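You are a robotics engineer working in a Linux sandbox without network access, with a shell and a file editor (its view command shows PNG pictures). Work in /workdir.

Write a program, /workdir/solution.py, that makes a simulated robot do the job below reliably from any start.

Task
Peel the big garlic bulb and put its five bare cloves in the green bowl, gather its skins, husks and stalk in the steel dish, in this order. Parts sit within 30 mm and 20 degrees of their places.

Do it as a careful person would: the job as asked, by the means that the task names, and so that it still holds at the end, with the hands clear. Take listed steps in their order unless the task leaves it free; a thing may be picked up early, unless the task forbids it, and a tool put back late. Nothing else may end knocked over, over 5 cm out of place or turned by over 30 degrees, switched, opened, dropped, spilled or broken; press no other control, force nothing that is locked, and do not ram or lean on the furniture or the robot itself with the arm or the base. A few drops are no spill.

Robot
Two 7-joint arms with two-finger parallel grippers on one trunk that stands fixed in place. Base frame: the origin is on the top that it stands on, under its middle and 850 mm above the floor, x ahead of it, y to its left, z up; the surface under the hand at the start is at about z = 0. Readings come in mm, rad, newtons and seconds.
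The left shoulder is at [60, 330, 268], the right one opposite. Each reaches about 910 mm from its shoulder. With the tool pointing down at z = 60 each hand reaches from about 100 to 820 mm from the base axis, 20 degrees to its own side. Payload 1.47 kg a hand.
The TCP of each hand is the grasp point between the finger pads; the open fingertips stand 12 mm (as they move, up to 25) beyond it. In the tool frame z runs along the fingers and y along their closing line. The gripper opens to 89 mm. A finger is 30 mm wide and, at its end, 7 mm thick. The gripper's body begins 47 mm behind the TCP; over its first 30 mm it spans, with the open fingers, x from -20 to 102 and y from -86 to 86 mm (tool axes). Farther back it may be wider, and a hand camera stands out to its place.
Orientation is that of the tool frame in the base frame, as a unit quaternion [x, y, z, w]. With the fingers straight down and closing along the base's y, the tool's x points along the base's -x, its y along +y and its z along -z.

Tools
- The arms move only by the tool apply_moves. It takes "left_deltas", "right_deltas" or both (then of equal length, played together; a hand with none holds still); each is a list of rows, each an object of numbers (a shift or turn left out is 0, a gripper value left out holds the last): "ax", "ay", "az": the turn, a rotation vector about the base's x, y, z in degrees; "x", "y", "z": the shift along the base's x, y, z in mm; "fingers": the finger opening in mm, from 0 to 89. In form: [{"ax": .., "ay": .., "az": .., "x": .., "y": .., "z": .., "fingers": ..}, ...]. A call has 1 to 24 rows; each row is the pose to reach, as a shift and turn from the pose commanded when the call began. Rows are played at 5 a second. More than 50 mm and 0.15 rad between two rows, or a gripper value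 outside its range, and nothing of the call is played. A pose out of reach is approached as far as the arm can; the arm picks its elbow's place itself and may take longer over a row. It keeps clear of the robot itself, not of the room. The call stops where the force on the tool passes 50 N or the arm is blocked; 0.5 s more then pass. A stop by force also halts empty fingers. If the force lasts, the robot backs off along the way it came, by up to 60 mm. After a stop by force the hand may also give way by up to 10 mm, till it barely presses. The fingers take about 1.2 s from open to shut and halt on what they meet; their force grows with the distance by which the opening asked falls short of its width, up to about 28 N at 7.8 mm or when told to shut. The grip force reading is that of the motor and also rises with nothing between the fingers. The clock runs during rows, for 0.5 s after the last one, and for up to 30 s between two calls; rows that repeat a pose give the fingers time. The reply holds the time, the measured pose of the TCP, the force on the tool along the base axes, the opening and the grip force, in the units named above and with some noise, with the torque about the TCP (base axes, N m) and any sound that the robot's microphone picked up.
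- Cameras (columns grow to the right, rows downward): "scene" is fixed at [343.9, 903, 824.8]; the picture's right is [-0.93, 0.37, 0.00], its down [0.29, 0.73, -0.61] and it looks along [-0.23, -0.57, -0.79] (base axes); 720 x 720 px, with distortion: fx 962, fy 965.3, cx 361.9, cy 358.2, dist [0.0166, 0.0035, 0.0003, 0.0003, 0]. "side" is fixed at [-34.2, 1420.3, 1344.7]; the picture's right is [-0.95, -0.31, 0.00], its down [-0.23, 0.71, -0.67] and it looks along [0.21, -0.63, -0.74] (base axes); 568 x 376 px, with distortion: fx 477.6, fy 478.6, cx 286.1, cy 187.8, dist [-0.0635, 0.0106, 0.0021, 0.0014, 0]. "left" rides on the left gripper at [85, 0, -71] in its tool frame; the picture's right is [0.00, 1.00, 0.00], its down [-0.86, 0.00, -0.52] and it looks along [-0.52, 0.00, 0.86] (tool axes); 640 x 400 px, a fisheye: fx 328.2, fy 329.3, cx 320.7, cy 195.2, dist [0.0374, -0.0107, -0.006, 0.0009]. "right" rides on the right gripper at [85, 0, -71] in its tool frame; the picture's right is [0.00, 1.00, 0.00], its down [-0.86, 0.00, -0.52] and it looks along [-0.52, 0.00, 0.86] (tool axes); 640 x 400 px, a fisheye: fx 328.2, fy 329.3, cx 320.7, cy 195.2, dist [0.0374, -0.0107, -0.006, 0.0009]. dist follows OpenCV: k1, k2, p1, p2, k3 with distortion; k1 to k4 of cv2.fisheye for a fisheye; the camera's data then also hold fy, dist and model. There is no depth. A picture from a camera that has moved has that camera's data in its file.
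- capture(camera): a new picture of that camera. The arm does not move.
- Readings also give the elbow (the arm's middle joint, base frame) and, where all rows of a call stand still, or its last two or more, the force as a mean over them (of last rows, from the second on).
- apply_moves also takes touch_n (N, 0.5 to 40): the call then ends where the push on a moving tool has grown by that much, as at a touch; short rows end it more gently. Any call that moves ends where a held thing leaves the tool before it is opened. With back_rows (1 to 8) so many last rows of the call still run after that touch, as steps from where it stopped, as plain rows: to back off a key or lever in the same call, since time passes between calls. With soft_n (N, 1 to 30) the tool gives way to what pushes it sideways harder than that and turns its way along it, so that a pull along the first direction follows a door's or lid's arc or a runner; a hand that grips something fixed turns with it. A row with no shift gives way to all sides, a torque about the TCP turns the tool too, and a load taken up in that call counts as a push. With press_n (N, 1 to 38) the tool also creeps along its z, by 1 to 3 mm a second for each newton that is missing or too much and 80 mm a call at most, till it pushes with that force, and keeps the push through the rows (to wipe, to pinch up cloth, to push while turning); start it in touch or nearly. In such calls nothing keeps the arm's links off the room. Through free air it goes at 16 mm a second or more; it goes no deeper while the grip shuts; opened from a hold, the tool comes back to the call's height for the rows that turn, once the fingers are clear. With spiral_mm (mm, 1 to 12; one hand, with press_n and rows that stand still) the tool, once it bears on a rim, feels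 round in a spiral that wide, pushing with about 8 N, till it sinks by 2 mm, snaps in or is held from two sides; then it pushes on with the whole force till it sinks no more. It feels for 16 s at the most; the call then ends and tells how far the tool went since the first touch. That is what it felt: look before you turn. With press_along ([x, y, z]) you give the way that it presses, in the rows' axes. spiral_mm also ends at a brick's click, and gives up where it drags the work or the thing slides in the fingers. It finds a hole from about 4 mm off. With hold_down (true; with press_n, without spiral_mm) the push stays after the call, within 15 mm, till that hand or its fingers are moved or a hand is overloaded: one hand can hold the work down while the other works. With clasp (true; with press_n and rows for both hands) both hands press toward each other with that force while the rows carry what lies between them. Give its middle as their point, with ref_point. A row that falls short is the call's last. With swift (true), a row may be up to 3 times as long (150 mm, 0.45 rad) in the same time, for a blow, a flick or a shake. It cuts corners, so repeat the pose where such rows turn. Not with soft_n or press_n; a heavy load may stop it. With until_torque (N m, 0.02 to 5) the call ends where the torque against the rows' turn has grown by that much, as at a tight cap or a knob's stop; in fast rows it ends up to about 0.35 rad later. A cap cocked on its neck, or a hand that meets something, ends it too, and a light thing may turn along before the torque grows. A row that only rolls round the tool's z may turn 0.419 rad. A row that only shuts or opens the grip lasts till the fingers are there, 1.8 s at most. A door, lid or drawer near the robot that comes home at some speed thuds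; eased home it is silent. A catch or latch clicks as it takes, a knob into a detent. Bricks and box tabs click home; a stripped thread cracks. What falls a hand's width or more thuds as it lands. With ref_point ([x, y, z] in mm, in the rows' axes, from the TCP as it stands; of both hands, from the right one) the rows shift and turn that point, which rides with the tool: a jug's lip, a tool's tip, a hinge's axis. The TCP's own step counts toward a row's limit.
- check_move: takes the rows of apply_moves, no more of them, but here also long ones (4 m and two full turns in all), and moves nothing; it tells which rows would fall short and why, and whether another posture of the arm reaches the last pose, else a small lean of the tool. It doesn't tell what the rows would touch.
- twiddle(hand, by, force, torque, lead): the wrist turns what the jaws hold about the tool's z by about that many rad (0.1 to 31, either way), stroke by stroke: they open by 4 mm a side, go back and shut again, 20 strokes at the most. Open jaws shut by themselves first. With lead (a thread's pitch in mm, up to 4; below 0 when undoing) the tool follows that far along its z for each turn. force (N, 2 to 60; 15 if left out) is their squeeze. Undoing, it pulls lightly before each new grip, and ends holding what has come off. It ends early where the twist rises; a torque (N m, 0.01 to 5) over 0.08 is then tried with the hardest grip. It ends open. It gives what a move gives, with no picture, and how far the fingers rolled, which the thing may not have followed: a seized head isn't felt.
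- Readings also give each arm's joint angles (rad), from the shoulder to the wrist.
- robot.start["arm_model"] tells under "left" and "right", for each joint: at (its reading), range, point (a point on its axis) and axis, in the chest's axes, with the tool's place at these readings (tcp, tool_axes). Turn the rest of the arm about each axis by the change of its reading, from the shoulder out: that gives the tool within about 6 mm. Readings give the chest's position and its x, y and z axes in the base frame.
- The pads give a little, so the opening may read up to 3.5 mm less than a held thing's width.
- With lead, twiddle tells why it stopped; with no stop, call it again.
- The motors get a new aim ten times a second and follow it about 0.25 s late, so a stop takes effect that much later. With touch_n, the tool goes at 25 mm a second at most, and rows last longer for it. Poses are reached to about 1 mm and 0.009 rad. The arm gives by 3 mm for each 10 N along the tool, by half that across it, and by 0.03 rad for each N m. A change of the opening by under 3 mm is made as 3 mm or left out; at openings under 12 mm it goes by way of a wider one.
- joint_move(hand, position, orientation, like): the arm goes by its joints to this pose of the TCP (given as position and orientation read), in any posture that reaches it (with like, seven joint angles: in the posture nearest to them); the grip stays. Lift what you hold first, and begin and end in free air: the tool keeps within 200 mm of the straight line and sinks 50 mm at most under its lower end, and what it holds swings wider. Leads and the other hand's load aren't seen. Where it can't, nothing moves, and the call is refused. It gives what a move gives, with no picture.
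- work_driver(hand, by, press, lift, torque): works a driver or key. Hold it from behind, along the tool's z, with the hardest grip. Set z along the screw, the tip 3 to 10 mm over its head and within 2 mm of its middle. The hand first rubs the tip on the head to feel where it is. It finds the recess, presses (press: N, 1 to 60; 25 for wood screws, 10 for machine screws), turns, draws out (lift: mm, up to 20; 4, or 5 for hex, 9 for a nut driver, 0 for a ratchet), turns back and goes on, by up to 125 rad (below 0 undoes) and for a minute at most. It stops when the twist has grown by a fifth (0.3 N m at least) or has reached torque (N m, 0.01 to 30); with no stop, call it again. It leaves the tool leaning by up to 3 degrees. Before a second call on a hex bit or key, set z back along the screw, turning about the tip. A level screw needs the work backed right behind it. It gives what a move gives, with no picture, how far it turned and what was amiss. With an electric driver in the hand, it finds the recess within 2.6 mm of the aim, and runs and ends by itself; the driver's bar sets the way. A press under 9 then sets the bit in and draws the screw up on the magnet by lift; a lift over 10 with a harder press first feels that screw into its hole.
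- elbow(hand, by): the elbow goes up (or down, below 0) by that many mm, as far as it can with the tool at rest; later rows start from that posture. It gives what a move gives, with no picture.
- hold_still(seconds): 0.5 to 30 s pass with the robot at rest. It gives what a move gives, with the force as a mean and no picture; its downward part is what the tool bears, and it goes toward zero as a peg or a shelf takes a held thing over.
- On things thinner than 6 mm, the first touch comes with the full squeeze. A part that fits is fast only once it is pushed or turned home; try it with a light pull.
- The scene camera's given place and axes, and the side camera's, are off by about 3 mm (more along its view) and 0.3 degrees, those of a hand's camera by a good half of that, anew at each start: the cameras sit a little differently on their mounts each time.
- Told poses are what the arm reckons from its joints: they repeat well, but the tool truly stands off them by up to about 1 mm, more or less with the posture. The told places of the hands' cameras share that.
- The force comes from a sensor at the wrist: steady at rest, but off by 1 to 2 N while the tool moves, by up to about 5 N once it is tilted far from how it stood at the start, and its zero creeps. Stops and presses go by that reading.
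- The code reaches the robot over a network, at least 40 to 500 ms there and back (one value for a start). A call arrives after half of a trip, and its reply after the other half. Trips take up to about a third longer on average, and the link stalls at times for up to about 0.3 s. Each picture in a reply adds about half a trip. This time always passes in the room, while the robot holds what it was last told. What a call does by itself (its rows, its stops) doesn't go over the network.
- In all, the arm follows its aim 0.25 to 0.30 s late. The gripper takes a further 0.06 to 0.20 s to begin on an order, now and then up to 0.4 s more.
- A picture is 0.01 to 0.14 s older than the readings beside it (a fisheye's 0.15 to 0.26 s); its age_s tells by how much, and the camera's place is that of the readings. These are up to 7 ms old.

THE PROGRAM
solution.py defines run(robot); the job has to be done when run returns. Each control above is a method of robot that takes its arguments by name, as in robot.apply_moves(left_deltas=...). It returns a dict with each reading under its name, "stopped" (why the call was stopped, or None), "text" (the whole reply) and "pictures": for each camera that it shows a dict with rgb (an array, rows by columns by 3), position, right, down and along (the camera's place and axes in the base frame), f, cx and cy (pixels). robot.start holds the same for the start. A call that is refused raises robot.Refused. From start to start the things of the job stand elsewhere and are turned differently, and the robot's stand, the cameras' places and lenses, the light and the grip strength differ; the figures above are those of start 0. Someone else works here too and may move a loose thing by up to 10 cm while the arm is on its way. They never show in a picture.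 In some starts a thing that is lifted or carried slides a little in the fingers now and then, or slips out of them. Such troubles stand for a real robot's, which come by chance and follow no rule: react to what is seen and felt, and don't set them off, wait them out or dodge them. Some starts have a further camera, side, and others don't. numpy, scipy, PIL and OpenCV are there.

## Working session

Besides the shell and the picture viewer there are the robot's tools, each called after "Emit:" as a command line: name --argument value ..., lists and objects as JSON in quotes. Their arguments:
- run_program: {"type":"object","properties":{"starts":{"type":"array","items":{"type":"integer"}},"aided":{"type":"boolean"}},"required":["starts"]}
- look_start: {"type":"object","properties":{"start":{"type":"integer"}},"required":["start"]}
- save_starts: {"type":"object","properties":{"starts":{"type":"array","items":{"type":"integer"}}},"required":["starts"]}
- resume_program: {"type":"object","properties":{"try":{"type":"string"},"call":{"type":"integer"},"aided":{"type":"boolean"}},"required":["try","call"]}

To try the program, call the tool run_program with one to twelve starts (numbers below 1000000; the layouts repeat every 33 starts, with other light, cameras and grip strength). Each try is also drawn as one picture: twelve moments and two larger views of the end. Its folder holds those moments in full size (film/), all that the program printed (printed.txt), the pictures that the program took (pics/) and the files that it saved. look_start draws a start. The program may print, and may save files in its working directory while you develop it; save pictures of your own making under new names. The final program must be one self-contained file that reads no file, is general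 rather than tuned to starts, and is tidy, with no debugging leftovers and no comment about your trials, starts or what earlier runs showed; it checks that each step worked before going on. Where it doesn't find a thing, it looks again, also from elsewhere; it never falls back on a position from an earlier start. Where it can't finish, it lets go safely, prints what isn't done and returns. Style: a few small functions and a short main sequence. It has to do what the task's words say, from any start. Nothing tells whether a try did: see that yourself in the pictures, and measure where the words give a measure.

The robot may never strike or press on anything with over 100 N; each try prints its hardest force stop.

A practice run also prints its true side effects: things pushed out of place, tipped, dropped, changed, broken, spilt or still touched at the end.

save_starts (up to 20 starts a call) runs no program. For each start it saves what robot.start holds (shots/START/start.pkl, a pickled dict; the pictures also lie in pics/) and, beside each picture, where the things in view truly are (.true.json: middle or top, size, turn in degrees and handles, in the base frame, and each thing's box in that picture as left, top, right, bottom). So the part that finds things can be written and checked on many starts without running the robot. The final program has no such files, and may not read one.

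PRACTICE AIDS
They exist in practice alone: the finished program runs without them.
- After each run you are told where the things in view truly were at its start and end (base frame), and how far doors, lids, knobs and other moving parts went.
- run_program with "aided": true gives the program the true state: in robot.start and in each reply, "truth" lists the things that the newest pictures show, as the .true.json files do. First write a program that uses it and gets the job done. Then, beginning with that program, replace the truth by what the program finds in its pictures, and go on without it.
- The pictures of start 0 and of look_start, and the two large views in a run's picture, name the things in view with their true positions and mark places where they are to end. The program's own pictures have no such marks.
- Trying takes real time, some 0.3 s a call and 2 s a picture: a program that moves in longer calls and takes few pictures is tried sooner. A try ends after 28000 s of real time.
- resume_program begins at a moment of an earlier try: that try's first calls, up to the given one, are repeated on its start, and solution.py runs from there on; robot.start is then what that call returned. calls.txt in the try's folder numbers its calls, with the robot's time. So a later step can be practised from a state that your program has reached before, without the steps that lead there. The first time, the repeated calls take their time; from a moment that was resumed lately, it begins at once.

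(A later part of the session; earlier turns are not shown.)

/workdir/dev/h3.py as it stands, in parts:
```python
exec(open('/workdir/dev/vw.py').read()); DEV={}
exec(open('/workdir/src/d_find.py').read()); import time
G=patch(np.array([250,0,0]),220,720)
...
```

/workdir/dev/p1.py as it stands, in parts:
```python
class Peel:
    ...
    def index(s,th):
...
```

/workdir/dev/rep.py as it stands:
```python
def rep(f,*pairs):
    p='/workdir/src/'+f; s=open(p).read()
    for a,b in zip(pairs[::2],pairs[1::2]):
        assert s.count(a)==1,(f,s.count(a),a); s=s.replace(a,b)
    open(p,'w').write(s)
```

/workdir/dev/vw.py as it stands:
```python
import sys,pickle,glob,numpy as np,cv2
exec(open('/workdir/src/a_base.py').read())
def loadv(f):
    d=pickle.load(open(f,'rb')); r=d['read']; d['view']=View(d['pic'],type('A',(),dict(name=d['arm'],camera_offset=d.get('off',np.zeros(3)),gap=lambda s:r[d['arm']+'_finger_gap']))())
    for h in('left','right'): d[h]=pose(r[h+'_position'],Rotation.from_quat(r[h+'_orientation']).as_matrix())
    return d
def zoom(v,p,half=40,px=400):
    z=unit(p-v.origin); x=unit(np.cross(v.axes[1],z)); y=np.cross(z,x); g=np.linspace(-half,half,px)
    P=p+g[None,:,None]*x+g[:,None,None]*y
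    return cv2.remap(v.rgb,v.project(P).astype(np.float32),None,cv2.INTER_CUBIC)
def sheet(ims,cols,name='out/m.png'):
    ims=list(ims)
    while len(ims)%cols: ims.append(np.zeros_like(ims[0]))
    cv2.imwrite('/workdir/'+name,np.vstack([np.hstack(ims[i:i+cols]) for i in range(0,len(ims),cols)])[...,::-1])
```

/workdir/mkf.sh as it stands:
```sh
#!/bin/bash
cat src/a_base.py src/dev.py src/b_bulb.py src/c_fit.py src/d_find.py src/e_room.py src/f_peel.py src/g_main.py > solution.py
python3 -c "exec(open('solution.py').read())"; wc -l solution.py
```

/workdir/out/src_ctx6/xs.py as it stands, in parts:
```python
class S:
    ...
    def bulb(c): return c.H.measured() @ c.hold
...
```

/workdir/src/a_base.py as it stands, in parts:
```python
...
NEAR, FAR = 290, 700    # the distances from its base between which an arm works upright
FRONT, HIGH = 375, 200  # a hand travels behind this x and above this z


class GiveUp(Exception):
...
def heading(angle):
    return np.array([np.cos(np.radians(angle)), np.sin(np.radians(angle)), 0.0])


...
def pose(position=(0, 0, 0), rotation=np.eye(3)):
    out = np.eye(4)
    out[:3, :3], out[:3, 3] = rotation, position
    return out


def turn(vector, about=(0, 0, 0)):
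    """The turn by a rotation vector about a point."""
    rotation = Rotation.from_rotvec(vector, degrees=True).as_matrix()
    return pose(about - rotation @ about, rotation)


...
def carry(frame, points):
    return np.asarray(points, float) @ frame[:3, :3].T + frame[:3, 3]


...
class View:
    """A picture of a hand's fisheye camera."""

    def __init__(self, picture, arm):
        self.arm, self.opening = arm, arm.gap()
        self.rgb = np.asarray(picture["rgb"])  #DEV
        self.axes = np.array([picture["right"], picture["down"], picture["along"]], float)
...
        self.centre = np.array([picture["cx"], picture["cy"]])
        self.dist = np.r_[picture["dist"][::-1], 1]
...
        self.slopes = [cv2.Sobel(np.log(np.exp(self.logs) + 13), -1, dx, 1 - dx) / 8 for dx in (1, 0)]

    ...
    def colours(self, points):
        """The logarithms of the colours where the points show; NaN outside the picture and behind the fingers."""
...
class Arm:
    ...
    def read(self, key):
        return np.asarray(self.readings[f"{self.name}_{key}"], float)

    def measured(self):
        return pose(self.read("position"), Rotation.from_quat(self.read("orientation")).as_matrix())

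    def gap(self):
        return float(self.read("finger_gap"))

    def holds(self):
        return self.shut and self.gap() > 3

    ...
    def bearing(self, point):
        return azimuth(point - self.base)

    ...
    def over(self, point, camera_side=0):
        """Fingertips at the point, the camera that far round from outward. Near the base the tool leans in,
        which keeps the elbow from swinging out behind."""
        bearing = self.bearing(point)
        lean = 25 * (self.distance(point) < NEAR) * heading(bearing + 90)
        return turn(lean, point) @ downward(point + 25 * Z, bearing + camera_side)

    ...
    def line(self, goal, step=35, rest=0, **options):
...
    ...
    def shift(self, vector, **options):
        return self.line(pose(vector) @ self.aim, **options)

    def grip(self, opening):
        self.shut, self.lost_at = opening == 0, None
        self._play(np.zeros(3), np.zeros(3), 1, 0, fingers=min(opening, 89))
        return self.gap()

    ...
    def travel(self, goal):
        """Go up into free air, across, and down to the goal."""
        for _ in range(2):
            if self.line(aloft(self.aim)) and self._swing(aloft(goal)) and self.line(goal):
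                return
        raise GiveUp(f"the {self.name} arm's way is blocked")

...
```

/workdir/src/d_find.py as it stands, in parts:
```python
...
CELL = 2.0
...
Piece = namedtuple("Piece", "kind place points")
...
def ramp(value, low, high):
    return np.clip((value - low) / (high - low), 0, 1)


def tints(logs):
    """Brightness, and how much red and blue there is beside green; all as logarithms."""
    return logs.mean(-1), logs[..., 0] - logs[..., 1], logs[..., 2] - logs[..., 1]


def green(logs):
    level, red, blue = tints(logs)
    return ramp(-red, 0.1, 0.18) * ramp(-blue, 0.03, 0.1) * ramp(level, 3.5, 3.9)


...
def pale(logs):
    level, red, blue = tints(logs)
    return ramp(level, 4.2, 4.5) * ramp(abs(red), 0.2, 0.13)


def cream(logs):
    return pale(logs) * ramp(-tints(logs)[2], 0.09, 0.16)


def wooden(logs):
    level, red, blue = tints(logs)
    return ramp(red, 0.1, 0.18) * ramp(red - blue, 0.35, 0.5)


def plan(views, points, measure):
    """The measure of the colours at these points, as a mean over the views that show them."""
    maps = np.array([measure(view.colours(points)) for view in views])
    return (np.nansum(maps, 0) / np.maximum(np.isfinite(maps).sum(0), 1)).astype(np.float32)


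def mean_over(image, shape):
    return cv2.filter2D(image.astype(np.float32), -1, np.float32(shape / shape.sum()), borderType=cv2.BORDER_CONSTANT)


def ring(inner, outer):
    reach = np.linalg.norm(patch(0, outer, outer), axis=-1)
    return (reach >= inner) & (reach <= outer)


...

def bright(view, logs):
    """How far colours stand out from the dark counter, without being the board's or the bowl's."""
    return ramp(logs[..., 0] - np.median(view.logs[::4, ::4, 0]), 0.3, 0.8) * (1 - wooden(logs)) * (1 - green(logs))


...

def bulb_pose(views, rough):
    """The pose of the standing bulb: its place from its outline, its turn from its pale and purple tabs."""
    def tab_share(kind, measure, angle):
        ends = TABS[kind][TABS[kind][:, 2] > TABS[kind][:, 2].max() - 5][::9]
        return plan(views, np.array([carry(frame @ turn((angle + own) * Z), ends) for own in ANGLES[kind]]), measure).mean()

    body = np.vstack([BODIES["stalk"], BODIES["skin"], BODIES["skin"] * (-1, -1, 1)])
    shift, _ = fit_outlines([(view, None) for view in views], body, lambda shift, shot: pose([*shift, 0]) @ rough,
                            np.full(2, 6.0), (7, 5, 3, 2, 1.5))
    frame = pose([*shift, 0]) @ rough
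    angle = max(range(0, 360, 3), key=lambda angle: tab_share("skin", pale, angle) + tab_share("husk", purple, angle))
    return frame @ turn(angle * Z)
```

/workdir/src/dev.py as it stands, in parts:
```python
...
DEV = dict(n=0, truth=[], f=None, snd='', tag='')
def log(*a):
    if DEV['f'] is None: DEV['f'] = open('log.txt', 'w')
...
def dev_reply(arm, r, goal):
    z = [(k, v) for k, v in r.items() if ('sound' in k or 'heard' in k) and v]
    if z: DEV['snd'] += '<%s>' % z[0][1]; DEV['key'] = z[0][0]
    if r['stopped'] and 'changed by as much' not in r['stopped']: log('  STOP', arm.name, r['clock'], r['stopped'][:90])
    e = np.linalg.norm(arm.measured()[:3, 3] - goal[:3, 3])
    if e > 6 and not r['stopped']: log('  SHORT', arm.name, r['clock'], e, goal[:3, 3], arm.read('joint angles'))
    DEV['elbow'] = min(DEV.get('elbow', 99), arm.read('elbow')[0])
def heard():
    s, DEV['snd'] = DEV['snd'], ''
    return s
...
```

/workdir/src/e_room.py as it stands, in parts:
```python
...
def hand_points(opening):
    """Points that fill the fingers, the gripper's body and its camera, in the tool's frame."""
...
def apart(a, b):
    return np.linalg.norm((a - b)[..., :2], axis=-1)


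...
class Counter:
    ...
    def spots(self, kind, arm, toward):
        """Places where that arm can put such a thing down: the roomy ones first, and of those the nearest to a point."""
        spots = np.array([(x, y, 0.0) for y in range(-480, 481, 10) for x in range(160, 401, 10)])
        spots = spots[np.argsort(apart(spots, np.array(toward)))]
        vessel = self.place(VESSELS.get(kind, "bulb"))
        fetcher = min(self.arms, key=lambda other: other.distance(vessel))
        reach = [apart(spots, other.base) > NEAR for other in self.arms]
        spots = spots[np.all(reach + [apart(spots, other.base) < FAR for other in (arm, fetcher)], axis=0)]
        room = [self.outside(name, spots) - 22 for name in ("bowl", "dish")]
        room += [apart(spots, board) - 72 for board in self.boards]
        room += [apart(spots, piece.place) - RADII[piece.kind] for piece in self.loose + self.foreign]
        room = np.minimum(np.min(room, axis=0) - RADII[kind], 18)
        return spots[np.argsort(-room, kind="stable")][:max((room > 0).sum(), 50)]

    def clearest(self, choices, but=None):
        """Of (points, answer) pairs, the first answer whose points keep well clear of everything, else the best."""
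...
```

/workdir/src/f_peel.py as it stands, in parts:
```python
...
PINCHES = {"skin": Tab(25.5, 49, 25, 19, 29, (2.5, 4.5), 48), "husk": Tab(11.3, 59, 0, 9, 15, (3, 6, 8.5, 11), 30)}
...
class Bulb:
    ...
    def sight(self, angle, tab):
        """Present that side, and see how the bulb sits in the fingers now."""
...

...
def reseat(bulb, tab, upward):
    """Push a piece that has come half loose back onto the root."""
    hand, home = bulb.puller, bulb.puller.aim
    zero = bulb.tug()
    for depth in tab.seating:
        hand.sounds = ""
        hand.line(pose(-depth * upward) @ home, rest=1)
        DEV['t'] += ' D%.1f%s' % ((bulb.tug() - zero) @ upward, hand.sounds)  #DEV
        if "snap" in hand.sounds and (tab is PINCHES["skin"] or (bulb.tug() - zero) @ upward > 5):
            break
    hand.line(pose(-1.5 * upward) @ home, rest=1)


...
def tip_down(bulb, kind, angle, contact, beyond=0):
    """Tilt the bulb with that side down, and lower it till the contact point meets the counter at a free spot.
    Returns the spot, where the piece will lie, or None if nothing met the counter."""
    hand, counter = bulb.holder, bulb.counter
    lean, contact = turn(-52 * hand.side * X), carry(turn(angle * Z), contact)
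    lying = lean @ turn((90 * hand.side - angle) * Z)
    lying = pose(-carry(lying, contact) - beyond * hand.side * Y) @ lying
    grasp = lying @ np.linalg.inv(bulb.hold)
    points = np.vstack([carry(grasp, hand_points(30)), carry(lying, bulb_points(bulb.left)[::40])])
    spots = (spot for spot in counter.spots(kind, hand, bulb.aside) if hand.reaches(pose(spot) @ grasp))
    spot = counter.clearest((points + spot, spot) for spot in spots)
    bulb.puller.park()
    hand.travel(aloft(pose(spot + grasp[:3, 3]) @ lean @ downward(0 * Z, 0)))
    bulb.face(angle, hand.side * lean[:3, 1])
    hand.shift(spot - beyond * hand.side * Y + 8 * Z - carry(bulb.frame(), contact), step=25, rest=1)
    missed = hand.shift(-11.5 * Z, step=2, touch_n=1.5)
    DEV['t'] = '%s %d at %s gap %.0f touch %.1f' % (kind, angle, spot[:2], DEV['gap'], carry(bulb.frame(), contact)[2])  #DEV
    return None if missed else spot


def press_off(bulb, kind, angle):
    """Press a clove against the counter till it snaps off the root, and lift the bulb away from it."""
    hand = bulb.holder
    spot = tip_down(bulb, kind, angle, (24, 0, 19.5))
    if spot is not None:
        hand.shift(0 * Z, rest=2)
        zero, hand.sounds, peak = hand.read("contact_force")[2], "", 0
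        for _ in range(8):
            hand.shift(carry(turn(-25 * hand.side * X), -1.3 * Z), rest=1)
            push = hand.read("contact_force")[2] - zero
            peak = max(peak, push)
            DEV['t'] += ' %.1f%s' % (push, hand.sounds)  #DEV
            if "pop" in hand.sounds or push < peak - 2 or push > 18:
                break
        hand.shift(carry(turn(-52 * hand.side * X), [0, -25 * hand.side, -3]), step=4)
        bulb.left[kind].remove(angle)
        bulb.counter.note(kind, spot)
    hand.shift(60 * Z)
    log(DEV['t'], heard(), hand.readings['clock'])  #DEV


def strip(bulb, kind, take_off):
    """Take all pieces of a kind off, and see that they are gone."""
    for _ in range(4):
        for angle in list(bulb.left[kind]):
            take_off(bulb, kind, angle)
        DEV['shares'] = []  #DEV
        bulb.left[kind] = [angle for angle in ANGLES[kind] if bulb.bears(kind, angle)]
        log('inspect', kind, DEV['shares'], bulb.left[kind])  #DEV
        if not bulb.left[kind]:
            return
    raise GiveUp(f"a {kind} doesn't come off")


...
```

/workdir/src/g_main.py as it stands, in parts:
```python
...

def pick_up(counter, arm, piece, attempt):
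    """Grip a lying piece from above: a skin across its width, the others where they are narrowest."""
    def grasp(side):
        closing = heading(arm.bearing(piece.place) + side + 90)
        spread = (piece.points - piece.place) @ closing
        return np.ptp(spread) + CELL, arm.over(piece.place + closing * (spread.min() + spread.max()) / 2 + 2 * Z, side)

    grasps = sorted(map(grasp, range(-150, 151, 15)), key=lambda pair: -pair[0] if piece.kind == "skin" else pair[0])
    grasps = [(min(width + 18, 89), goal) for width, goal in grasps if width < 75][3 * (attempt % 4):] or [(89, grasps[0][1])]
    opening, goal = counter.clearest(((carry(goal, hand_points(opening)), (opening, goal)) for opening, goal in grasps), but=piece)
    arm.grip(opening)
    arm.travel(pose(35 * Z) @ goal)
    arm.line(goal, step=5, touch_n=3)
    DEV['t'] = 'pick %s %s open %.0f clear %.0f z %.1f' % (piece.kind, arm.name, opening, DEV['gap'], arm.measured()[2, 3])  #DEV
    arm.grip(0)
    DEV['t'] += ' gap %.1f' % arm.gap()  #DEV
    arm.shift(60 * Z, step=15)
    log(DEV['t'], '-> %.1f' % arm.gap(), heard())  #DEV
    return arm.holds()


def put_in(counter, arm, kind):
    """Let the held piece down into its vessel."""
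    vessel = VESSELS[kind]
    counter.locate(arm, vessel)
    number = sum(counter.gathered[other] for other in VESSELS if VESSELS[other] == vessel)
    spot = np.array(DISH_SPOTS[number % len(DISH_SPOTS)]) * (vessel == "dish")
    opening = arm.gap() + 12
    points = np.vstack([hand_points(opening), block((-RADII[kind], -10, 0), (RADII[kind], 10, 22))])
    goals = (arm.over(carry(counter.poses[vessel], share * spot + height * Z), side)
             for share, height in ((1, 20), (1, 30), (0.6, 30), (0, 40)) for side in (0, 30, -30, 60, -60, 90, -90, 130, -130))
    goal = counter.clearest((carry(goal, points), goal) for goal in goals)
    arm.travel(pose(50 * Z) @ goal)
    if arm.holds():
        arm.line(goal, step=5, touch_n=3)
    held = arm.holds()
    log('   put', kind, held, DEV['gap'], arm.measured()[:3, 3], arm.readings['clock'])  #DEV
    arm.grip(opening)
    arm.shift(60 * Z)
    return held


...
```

```bash
cd /workdir; python3 - <<'E'
exec(open('/workdir/dev/rep.py').read())
s=open('/workdir/src/d_find.py').read()
a=s.index('def bright'); b=s.index('def bulb_pose')
s=s[:a]+'''def bright(view, points):
    """How far the colours there stand out from the dark counter, without being the board's or the bowl's."""
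    logs = view.colours(points)
    return ramp(logs[..., 0] - view.counter_level, 0.3, 0.8) * (1 - wooden(logs)) * (1 - green(logs))


def blobs(mask, seen, thickness):
    """The mask's parts that lie wholly in the seen region; parts with several cores that thick are split up."""
    labels, count = ndimage.label(ndimage.binary_opening(mask, np.ones((2, 2))))
    areas = np.bincount(labels.ravel()) * CELL ** 2
    for number in np.setdiff1d(range(1, count + 1), labels[~ndimage.binary_erosion(seen, iterations=2)]):
        if 200 < areas[number] < 5000:
            blob = labels == number
            cores = ndimage.label(ndimage.distance_transform_edt(blob) * CELL > thickness / 2, np.ones((3, 3)))[0]
            owner = cores[tuple(ndimage.distance_transform_edt(cores == 0, return_distances=False, return_indices=True))]
            yield from (blob & (owner == core) for core in np.unique(owner[blob]))


def is_glare(votes, blob):
    """Glare is faint in some view, or has no view with dark around it."""
    around = abs(ndimage.distance_transform_edt(~blob) * CELL - 9) < 3
    DEV['glare'] = [round(float(x), 2) for x in (np.fmin.reduce(votes)[blob].mean(), np.nan_to_num(votes[:, around], nan=1).mean(1).min())]  #DEV
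    return np.fmin.reduce(votes)[blob].mean() < 0.84 or np.nan_to_num(votes[:, around], nan=1).mean(1).min() > 0.45


def find_pieces(views, grid):
    """The loose parts of the garlic: purple husks, and what is bright in all views, cream cloves or pale skins and stalk."""
    votes = np.array([bright(view, grid + 10 * Z) for view in views])
    seen = np.isfinite(votes).sum(0) > 1
    husks = ndimage.binary_closing(plan(views, grid + 7 * Z, purple) > 0.35, ring(0, 4))
    solid = (np.fmin.reduce(votes) > 0.5) & ~ndimage.binary_dilation(husks, ring(0, 4))
    creamy = mean_over(solid * (plan(views, grid + 10 * Z, yellowish) - 0.5), ring(0, 8)) > 0
    pieces = []
    for kind, mask, thickness, least in (("husk", husks, 18, 450), ("clove", solid & creamy, 13, 200), ("skin", solid & ~creamy, 22, 500)):
        for blob in blobs(mask, seen, thickness):
            points = grid[blob]
            DEV['glare'] = []  #DEV
            if len(points) * CELL ** 2 > least and (kind == "husk" or not is_glare(votes, blob)):
                width, length = np.sqrt(12 * np.linalg.eigvalsh(np.cov(points[:, :2].T)))
                pieces.append(Piece("stalk" if kind == "skin" and length > 4 * width else kind, points.mean(0), points))
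                DEV.setdefault('feats', {})[tuple(points.mean(0))] = [int(len(points) * CELL ** 2), int(length), int(width), round(float(plan(views, points[None] + 10 * Z, yellowish).mean()), 2)] + DEV['glare']  #DEV
    return pieces


'''+s[b:]
s=s.replace('''def cream(logs):
    return pale(logs) * ramp(-tints(logs)[2], 0.09, 0.16)
''','''def yellowish(logs):
    return ramp(-tints(logs)[2], 0.1, 0.17)


def cream(logs):
    return pale(logs) * yellowish(logs)
''')
open('/workdir/src/d_find.py','w').write(s)
rep('a_base.py','''        self.slopes = [''','''        upper = self.logs[:200:4, ::4].reshape(-1, 3)
        dark = upper[upper.mean(1) <= np.median(upper.mean(1))]
        self.logs -= np.clip(np.median(dark - dark[:, 1:2], 0) - COUNTER_TINT, -0.08, 0.08).astype(np.float32)
        self.counter_level = np.median(self.logs[::4, ::4, 0])
        self.slopes = [''','"""A picture of a hand\'s fisheye camera."""','"""A picture of a hand\'s fisheye camera, as logarithms, its colour cast taken out by the look of the counter."""',
'''FRONT, HIGH = 375, 200  # a hand travels behind this x and above this z
''','''FRONT, HIGH = 375, 200  # a hand travels behind this x and above this z
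COUNTER_TINT = np.array([-0.06, 0, -0.015])
''','        self.shut, self.lost_at = opening == 0, None\n','''        self.shut = opening == 0
        if self.shut:
            self.lost_at = None
''')
rep('dev.py',"    DEV['elbow'] = min(DEV.get('elbow', 99), arm.read('elbow')[0])","    DEV['elbow'] = min(DEV.get('elbow', (99,)), (round(arm.read('elbow')[0]), np.round(goal[:3, 3]).tolist(), np.round(goal[:3, 2], 1).tolist()))")
rep('e_room.py','apart(spots, other.base) > NEAR for','apart(spots, other.base) > NEAR + 20 for')
rep('f_peel.py','''    missed = hand.shift(-11.5''','''    hand.sounds = ""
    missed = hand.shift(-11.5''','''        hand.shift(0 * Z, rest=2)
        zero, hand.sounds, peak = hand.read("contact_force")[2], "", 0
        for _ in range(8):
            hand.shift(carry(turn(-25 * hand.side * X), -1.3 * Z), rest=1)
            push = hand.read("contact_force")[2] - zero
            peak = max(peak, push)
            DEV['t'] += ' %.1f%s' % (push, hand.sounds)  #DEV
            if "pop" in hand.sounds or push < peak - 2 or push > 18:
                break
''','''        hand.shift(0 * Z, rest=2)
        zero, pushes = hand.read("contact_force")[2], [0]
        while "pop" not in hand.sounds and max(pushes) - 2 < pushes[-1] < 10 and len(pushes) < 7:
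            hand.shift(carry(turn(-25 * hand.side * X), -1.3 * Z), rest=1)
            pushes.append(hand.read("contact_force")[2] - zero)
            DEV['t'] += ' %.1f%s' % (pushes[-1], hand.sounds)  #DEV
''','''        DEV['shares'] = []  #DEV
''','''        DEV['shares'] = []; DEV['tag'] = 'sight'  #DEV
        bulb.sight(0, PINCHES["skin"])
''')
s=open('/workdir/src/g_main.py').read()
a=s.index('def pick_up'); b=s.index('def put_in')
s=s[:a]+'''def pick_up(counter, arm, piece, attempt):
    """Grip a lying piece from above: a skin across its width, the others where they are narrowest."""
    def grasp(side):
        closing = heading(arm.bearing(piece.place) + side + 90)
        spread = (piece.points - piece.place) @ closing
        opening = min(np.ptp(spread) + 20, 89)
        goal = arm.over(piece.place + closing * (spread.min() + spread.max()) / 2, side)
        lift = 2 - carry(goal, np.vstack([hand_points(opening), hand_points(18)]))[:, 2].min()
        return lift / 4 + spread.std() * (-1 if piece.kind == "skin" else 1), opening, pose(lift * Z) @ goal

    grasps = sorted(map(grasp, range(-150, 151, 15)), key=lambda grasp: grasp[0])[3 * (attempt % 3):]
    opening, goal = counter.clearest(((carry(goal, hand_points(opening)), (opening, goal)) for _, opening, goal in grasps[:8]), piece)
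    arm.grip(opening)
    arm.travel(pose(35 * Z) @ goal)
    landed = arm.line(goal, step=5, touch_n=3) or arm.aim[2, 3] < goal[2, 3] + 10
    DEV['t'] = 'pick %s %s open %.0f clear %.0f z %.1f' % (piece.kind, arm.name, opening, DEV['gap'], arm.measured()[2, 3])  #DEV
    if landed and arm.grip(0) > 3 and arm.shift(20 * Z, step=8, rest=1) and arm.holds():
        log(DEV['t'], 'gap', arm.gap())  #DEV
        arm.shift(40 * Z)
        return True
    log(DEV['t'], 'FAILED gap', arm.gap(), heard())  #DEV
    arm.grip(opening)
    arm.shift(40 * Z)
    return False


'''+s[b:]
open('/workdir/src/g_main.py','w').write(s)
E
python3 dev/h7.py 082_start9 082_start24 080_start{35,36,39,43,50,52,54,56,63,64} 2>&1 | grep -v Warn | cut -c1-400; ./mkf.sh
```

```text
1141 solution.py
```

```bash
cd /workdir && cat dev/h7.py && ls runs | tail -20 && free -g && wc -l src/*.py
```

```text
exec(open('/workdir/dev/vw.py').read()); DEV={}
for f in ('b_bulb','c_fit','d_find','e_room'): exec(open('/workdir/src/%s.py'%f).read())
import itertools,collections
R=collections.defaultdict(list)
for run in sys.argv[1:]:
    fs=sorted(glob.glob('runs/%s/v/*.pkl'%run)); ds=[loadv(f) for f in fs]; i=0
    while i<len(ds):
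        tag=ds[i]['tag']; n=4 if tag in('stock','survey') else 2
        if tag not in('stock','survey','piece'): i+=1; continue
        g=ds[i:i+n]; i+=n; T={tuple(t['centre']):t for d in g for t in d['truth']}.values()
        c=(g[0][g[0]['arm']][:3,3])*(1,1,0); ps=find_pieces([d['view'] for d in g],WHOLE if n==4 else patch(c,140,140))
        for p in ps:
            t=min(T,key=lambda t:np.linalg.norm(t['centre'][:2]-p.place[:2])+99*('garlic' not in t['name'] or 'board' in t['name'])); e=np.linalg.norm(t['centre'][:2]-p.place[:2])
            inv=any(np.linalg.norm(q['centre'][:2]-p.place[:2])<r for q in T for nm,r in (('bowl',76),('steel dish',100)) if q['name']==nm)
            if inv or abs(p.place[1])>520 or not 0<p.place[0]<480 or tag=='survey' and e<30: continue
            if p.kind=='husk' and not 650<len(p.points)*4<1400: print(run,i,n,p.place,DEV['feats'][tuple(p.place)])
            R[(n,p.kind,t['name'][-5:].strip() if e<30 else 'FALSE')].append(DEV['feats'][tuple(p.place)]+[e])
for k in sorted(R):
    a=np.array(R[k]); print(k,len(a),' '.join('%g..%g'%(round(lo,2),round(hi,2)) for lo,hi in zip(a.min(0),a.max(0))))
    if k[2]=='FALSE': print('     ',np.round(a[:,:-1],2).tolist()[:8])
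077_start24
078_start14
078_start24
078_start9
079_start9
080_start35
080_start36
080_start39
080_start43
080_start49
080_start50
080_start52
080_start54
080_start56
080_start58
080_start63
080_start64
081_start9
082_start24
082_start9
               total        used        free      shared  buff/cache   available
Mem:               3           0           3           0           0           3
Swap:              0           0           0
  239 src/a_base.py
   31 src/b_bulb.py
   83 src/c_fit.py
  171 src/d_find.py
   44 src/dev.py
  169 src/e_room.py
  289 src/f_peel.py
  115 src/g_main.py
  103 src/j1.py
   65 src/j2.py
   22 src/k1.py
   13 src/poses.py
   16 src/x1.py
   19 src/x2.py
   11 src/x3.py
   29 src/x4.py
   20 src/x5.py
   25 src/x6.py
   16 src/x7.py
   33 src/xq.py
   78 src/xs.py
 1591 total
```

```bash
cd /workdir && cat src/a_base.py src/dev.py src/b_bulb.py
```

```text
"""Peel a garlic bulb: bare cloves into the green bowl, then skins, husks and stalk into the steel dish.

One hand holds the bulb by its stalk and turns it, the other pulls the pieces off.
Lengths are in mm, angles in degrees, and a pose is a 4 x 4 matrix.
"""
from collections import namedtuple

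import cv2
import numpy as np
from scipy import interpolate, ndimage, spatial
from scipy.spatial.transform import Rotation

X, Y, Z = np.eye(3)
NEAR, FAR = 290, 700    # the distances from its base between which an arm works upright
FRONT, HIGH = 375, 200  # a hand travels behind this x and above this z
COUNTER_TINT = np.array([-0.06, 0, -0.015])


class GiveUp(Exception):
    """The job cannot go on."""


# ---------------------------------------------------------------- geometry

def unit(v):
    return np.asarray(v, float) / np.linalg.norm(v)


def heading(angle):
    return np.array([np.cos(np.radians(angle)), np.sin(np.radians(angle)), 0.0])


def azimuth(v):
    return np.degrees(np.arctan2(v[1], v[0]))


def wrap(angle, period=360):
    return (angle + period / 2) % period - period / 2


def pose(position=(0, 0, 0), rotation=np.eye(3)):
    out = np.eye(4)
    out[:3, :3], out[:3, 3] = rotation, position
    return out


def turn(vector, about=(0, 0, 0)):
    """The turn by a rotation vector about a point."""
    rotation = Rotation.from_rotvec(vector, degrees=True).as_matrix()
    return pose(about - rotation @ about, rotation)


def turn_vector(rotation):
    return Rotation.from_matrix(rotation[:3, :3]).as_rotvec(degrees=True)


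def carry(frame, points):
    return np.asarray(points, float) @ frame[:3, :3].T + frame[:3, 3]


def downward(position, camera_side):
    """The tool pointing down, with its camera toward that azimuth."""
    x = heading(camera_side)
    return pose(position, np.column_stack([x, np.cross(x, Z), -Z]))


def aloft(frame):
    return pose([min(FRONT - frame[0, 3], 0), 0, max(HIGH - frame[2, 3], 0)]) @ frame


def tip_reach(opening):
    """How far the fingertips stand beyond the TCP."""
    return np.sqrt(55 ** 2 - (opening / 2 - 9) ** 2) - 30


# ---------------------------------------------------------------- robot

class View:
    """A picture of a hand's fisheye camera, as logarithms, its colour cast taken out by the look of the counter."""

    def __init__(self, picture, arm):
        self.arm, self.opening = arm, arm.gap()
        self.rgb = np.asarray(picture["rgb"])  #DEV
        self.axes = np.array([picture["right"], picture["down"], picture["along"]], float)
        self.origin = np.asarray(picture["position"], float) + arm.camera_offset @ self.axes
        self.focal = np.array([picture["f"], picture["fy"]])
        self.centre = np.array([picture["cx"], picture["cy"]])
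        self.dist = np.r_[picture["dist"][::-1], 1]
        self.logs = np.log(cv2.GaussianBlur(np.float32(picture["rgb"]), (0, 0), 0.8) + 12)
        upper = self.logs[:200:4, ::4].reshape(-1, 3)
        dark = upper[upper.mean(1) <= np.median(upper.mean(1))]
        self.logs -= np.clip(np.median(dark - dark[:, 1:2], 0) - COUNTER_TINT, -0.08, 0.08).astype(np.float32)
        self.counter_level = np.median(self.logs[::4, ::4, 0])
        self.slopes = [cv2.Sobel(np.log(np.exp(self.logs) + 13), -1, dx, 1 - dx) / 8 for dx in (1, 0)]

    def project(self, points):
        local = (points - self.origin) @ self.axes.T
        flat, depth = local[..., :2], local[..., 2:]
        radius = np.linalg.norm(flat, axis=-1, keepdims=True) + 1e-9
        angle = np.minimum(np.arctan2(radius, depth), 1.3)
        return flat / radius * angle * np.polyval(self.dist, angle ** 2) * self.focal + self.centre

    def colours(self, points):
        """The logarithms of the colours where the points show; NaN outside the picture and behind the fingers."""
        pixels = self.project(points).astype(np.float32)
        logs = cv2.remap(self.logs, pixels, None, cv2.INTER_LINEAR, borderValue=(np.nan,) * 4)
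        aside, below = abs(pixels[..., 0] - self.centre[0]), pixels[..., 1] - self.centre[1]
        width = 25 + 0.4 * below + 1.5 * np.maximum(below - 140, 0)
        logs[(below > 33) & (aside > 1.2 * self.opening - 4) & (aside < 1.4 * self.opening + width)] = np.nan
        return logs


class Arm:
    """One arm with its gripper and hand camera."""

    def __init__(self, robot, name, readings):
        self.robot, self.name, self.readings = robot, name, readings
        model = readings["arm_model"][name]
        self.base = np.add(model["point"][0], readings["chest position"]) * (X + Y)
        self.sense = np.sign(model["axis"][0][2])
        self.side = np.sign(self.base[1])
        self.aim = self.measured()
        self.camera_offset = np.zeros(3)
        self.sounds, self.shut, self.lost_at = "", False, None

    def read(self, key):
        return np.asarray(self.readings[f"{self.name}_{key}"], float)

    def measured(self):
        return pose(self.read("position"), Rotation.from_quat(self.read("orientation")).as_matrix())

    def gap(self):
        return float(self.read("finger_gap"))

    def holds(self):
        return self.shut and self.gap() > 3

    def distance(self, point):
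        return np.linalg.norm((point - self.base)[:2])

    def bearing(self, point):
        return azimuth(point - self.base)

    def reaches(self, goal):
        return NEAR - 15 < self.distance(carry(goal, -280 * Z)) < FAR + 50

    def over(self, point, camera_side=0):
        """Fingertips at the point, the camera that far round from outward. Near the base the tool leans in,
        which keeps the elbow from swinging out behind."""
        bearing = self.bearing(point)
        lean = 25 * (self.distance(point) < NEAR) * heading(bearing + 90)
        return turn(lean, point) @ downward(point + 25 * Z, bearing + camera_side)

    def _done(self, reply, goal):
        self.readings.update(reply)
        self.sounds += str(reply.get("heard") or "")
        arrived = not reply["stopped"] and np.linalg.norm(self.read("position") - goal[:3, 3]) < 12
        dev_reply(self, reply, goal)  #DEV
        self.aim = goal if arrived else self.measured()
        if self.lost_at is None and (not self.holds() or "left the tool" in str(reply["stopped"])):
            self.lost_at = self.read("position")
        return arrived

    def _play(self, shift, vector, count, rest, fingers=None, **options):
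        rows = [dict(zip(("x", "y", "z", "ax", "ay", "az"), map(float, np.r_[shift, vector] * min(k / count, 1))))
                for k in range(1, count + rest + 1)]
        if fingers is not None:
            rows = [dict(row, fingers=float(fingers)) for row in rows]
        goal = pose(shift) @ turn(vector, self.aim[:3, 3]) @ self.aim
        return self._done(self.robot.apply_moves(**{f"{self.name}_deltas": rows}, **options), goal)

    def line(self, goal, step=35, rest=0, **options):
        """Go straight to a pose, so many mm a row. False if the move was stopped or fell short."""
        while rest or not np.allclose(goal, self.aim, atol=1e-3):
            shift, vector = goal[:3, 3] - self.aim[:3, 3], turn_vector(goal @ np.linalg.inv(self.aim))
            needed = int(max(np.linalg.norm(shift) / step, np.linalg.norm(vector) / 8)) + 1
            count = min(needed, 24 - rest)
            if not self._play(shift * count / needed, vector * count / needed, count, rest, **options):
                return False
            if count == needed:
                break
        return True

    def shift(self, vector, **options):
        return self.line(pose(vector) @ self.aim, **options)

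    def grip(self, opening):
        self.shut = opening == 0
        if self.shut:
            self.lost_at = None
        self._play(np.zeros(3), np.zeros(3), 1, 0, fingers=min(opening, 89))
        return self.gap()

    def roll(self, angle):
        """Turn about the tool's z, the way round that the last joint allows, stopping short of its limit."""
        now = -self.sense * np.degrees(self.read("joint angles")[6])
        angle = now - np.clip(wrap(now - angle), -168, 168)
        if abs(angle) > 2:
            self._play(np.zeros(3), self.aim[:3, 2] * angle, int(abs(angle) / 18) + 1, 1)

    def _swing(self, goal):
        """Go by the joints into a plain elbow-up posture, in two halves if the arc would bow out too far."""
        ends = self.aim[:3, 3], goal[:3, 3]
        if np.allclose(goal, self.aim, atol=1e-3):
            return True
        bow = self.base + heading(np.mean([self.bearing(p) for p in ends])) * np.mean([self.distance(p) for p in ends])
        if bow[0] > FRONT + 20:
            middle = np.array([FRONT - 30, bow[1], max(p[2] for p in ends)])
            return self._swing(downward(middle, self.bearing(middle))) and self._swing(goal)
        bearing = self.bearing(goal[:3, 3] - 150 * goal[:3, 2])
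        lean = np.cross(-Z, goal[:3, 2])
        upright = turn(-np.degrees(np.arcsin(np.linalg.norm(lean))) * unit(lean + 1e-9)) @ goal
        twist = np.radians(wrap(azimuth(upright[:3, 0]) - bearing))
        like = [self.sense * np.radians(bearing), -0.1, 0, 2.2, 0, 1.1, -self.sense * np.clip(twist, -3, 3)]
        try:
            reply = self.robot.joint_move(hand=self.name, position=goal[:3, 3].tolist(), like=np.array(like).tolist(),
                                          orientation=Rotation.from_matrix(goal[:3, :3]).as_quat().tolist())
        except self.robot.Refused as error:  #DEV
            log("joint_move refused", self.name, goal[:3, 3], goal[:3, 2], self.aim[:3, 3], str(error)[:150])  #DEV
        #FINAL except self.robot.Refused:
            return self.line(goal)
        return self._done(reply, goal)

    def travel(self, goal):
        """Go up into free air, across, and down to the goal."""
        for _ in range(2):
            if self.line(aloft(self.aim)) and self._swing(aloft(goal)) and self.line(goal):
                return
        raise GiveUp(f"the {self.name} arm's way is blocked")

    def park(self):
        self.travel(downward([260, 510 * self.side, 300], 0))

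    def look(self):
        reply = self.robot.capture(camera=self.name)
        dev_look(self, reply)  #DEV
        return View(reply["pictures"][self.name], self)




# dev helpers
import os, pickle
DEV = dict(n=0, truth=[], f=None, snd='', tag='')
def log(*a):
    if DEV['f'] is None: DEV['f'] = open('log.txt', 'w')
    print(*[np.round(x, 1).tolist() if isinstance(x, np.ndarray) else round(float(x), 2) if isinstance(x, (float, np.floating)) else x for x in a], file=DEV['f'], flush=True)
def dev_reply(arm, r, goal):
    z = [(k, v) for k, v in r.items() if ('sound' in k or 'heard' in k) and v]
    if z: DEV['snd'] += '<%s>' % z[0][1]; DEV['key'] = z[0][0]
    if r['stopped'] and 'changed by as much' not in r['stopped']: log('  STOP', arm.name, r['clock'], r['stopped'][:90])
    e = np.linalg.norm(arm.measured()[:3, 3] - goal[:3, 3])
    if e > 6 and not r['stopped']: log('  SHORT', arm.name, r['clock'], e, goal[:3, 3], arm.read('joint angles'))
    DEV['elbow'] = min(DEV.get('elbow', (99,)), (round(arm.read('elbow')[0]), np.round(goal[:3, 3]).tolist(), np.round(goal[:3, 2], 1).tolist()))
def heard():
    s, DEV['snd'] = DEV['snd'], ''
    return s
def dev_look(arm, r):
    DEV['n'] += 1; DEV['truth'] = r.get('truth', [])
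    os.makedirs('v', exist_ok=True)
    pickle.dump(dict(pic=r['pictures'][arm.name], truth=DEV['truth'], arm=arm.name, tag=DEV['tag'], extra=DEV.get('extra'), off=arm.camera_offset.copy(),
                     read={k: v for k, v in arm.readings.items() if k.startswith(('left_', 'right_', 'clock'))}), open('v/%03d.pkl' % DEV['n'], 'wb'))
def truth(name, T=None):
    return [t for t in (DEV['truth'] if T is None else T) if t['name'].endswith(name)]

def dev_found(name, found, last):
    t = truth({'bulb': 'big garlic stalk', 'bowl': 'bowl', 'dish': 'steel dish'}[name])
    if found is None or np.linalg.norm((found[:3, 3] - last)[:2]) > 10 or (t and np.linalg.norm(found[:2, 3] - t[0]['centre'][:2]) > 5):
        log('   locate', name, None if found is None else found[:2, 3], DEV['score'], 'last', last[:2], 'true', t and t[0]['centre'][:2])
def dev_bulb(T):
    t = truth('big garlic stalk')
    log('bulb', T[:2, 3], azimuth(T[:3, 0]), 'true', t and (t[0]['centre'], t[0]['yaw']))
def dev_pieces(wanted, seen):
    o = []
    for p in seen:
        T = [t for t in DEV['truth'] if 'garlic' in t['name'] and 'board' not in t['name']]
        t = min(T, key=lambda t: np.linalg.norm(t['centre'][:2] - p.place[:2])) if T else None
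        e = np.linalg.norm(t['centre'][:2] - p.place[:2]) if t else 0
        if np.linalg.norm(p.place - wanted.place) < 30 or (t and (e > 14 or not t['name'].endswith(p.kind))):
            o.append('%s %s %s%s' % (p.kind, np.round(p.place - wanted.place)[:2].astype(int).tolist(), DEV['feats'][tuple(p.place)][:3], '' if not t else ' (%s %.0f)' % (t['name'][-5:], e)))
    log('  look', DEV['n'], wanted.kind, np.round(wanted.place[:2]), '; '.join(o))


# ---------------------------------------------------------------- the bulb's shape and pose
# Its frame has z along the stalk and a skin's tab toward x; z = 0 is the counter while it stands on its board.

ROOT = 8
ANGLES = {"skin": (0, 180), "husk": (162, 90, 18, 306, 234), "clove": (18, 90, 162, 234, 306)}


def surface(rows, arc=None):
    """Dense points along rows of (radius, height): swept through an arc, or flat with a half width a row."""
    rows = np.array(rows, float)
    run = np.r_[0, np.cumsum(np.linalg.norm(np.diff(rows[:, :2], axis=0), axis=1))]
    points = []
    for radius, height, *half in interpolate.pchip_interpolate(run, rows, np.arange(0, run[-1], 0.45)):
        if arc:
            angles = np.radians(arc) * np.linspace(-0.5, 0.5, int(np.radians(arc) * radius / 0.45) + 2)
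            points += [(radius * np.cos(a), radius * np.sin(a), height) for a in angles]
        else:
            points += [(radius, y, height) for y in np.linspace(-half[0], half[0], int(half[0] / 0.22))]
    return np.array(points)


BODIES = {
    "stalk": surface([(9, 9), (8.8, 12), (4, 12.2), (4.6, 40), (5.3, 70), (5.5, 96)], 360),
    "clove": surface([(8.4, 13.1), (17.8, 14.6), (23, 18.1), (25.3, 21.9), (24, 27), (14.5, 34.3), (4.7, 40)], 70),
    "husk": surface([(8.9, 12.2), (16.6, 12.9), (24.7, 17.1), (26.9, 21.9), (24.8, 29.2), (13.4, 36.4), (7, 41)], 70),
    "skin": surface([(8.9, 10.7), (15.8, 11.3), (24.4, 14.8), (28.8, 20.7), (27.2, 29.2), (16.3, 38.4), (15, 43.5)], 178),
}
TABS = {
    "husk": surface([(7, 41, 4), (6.3, 47.9, 3.9), (7.9, 54.9, 3.9), (12.3, 60.6, 4.3), (16.3, 63.7, 4.2)]),
    "skin": surface([(15, 43.8, 10.8), (20.4, 47.8, 9.7), (30.4, 53.7, 8.3)]),
}
```

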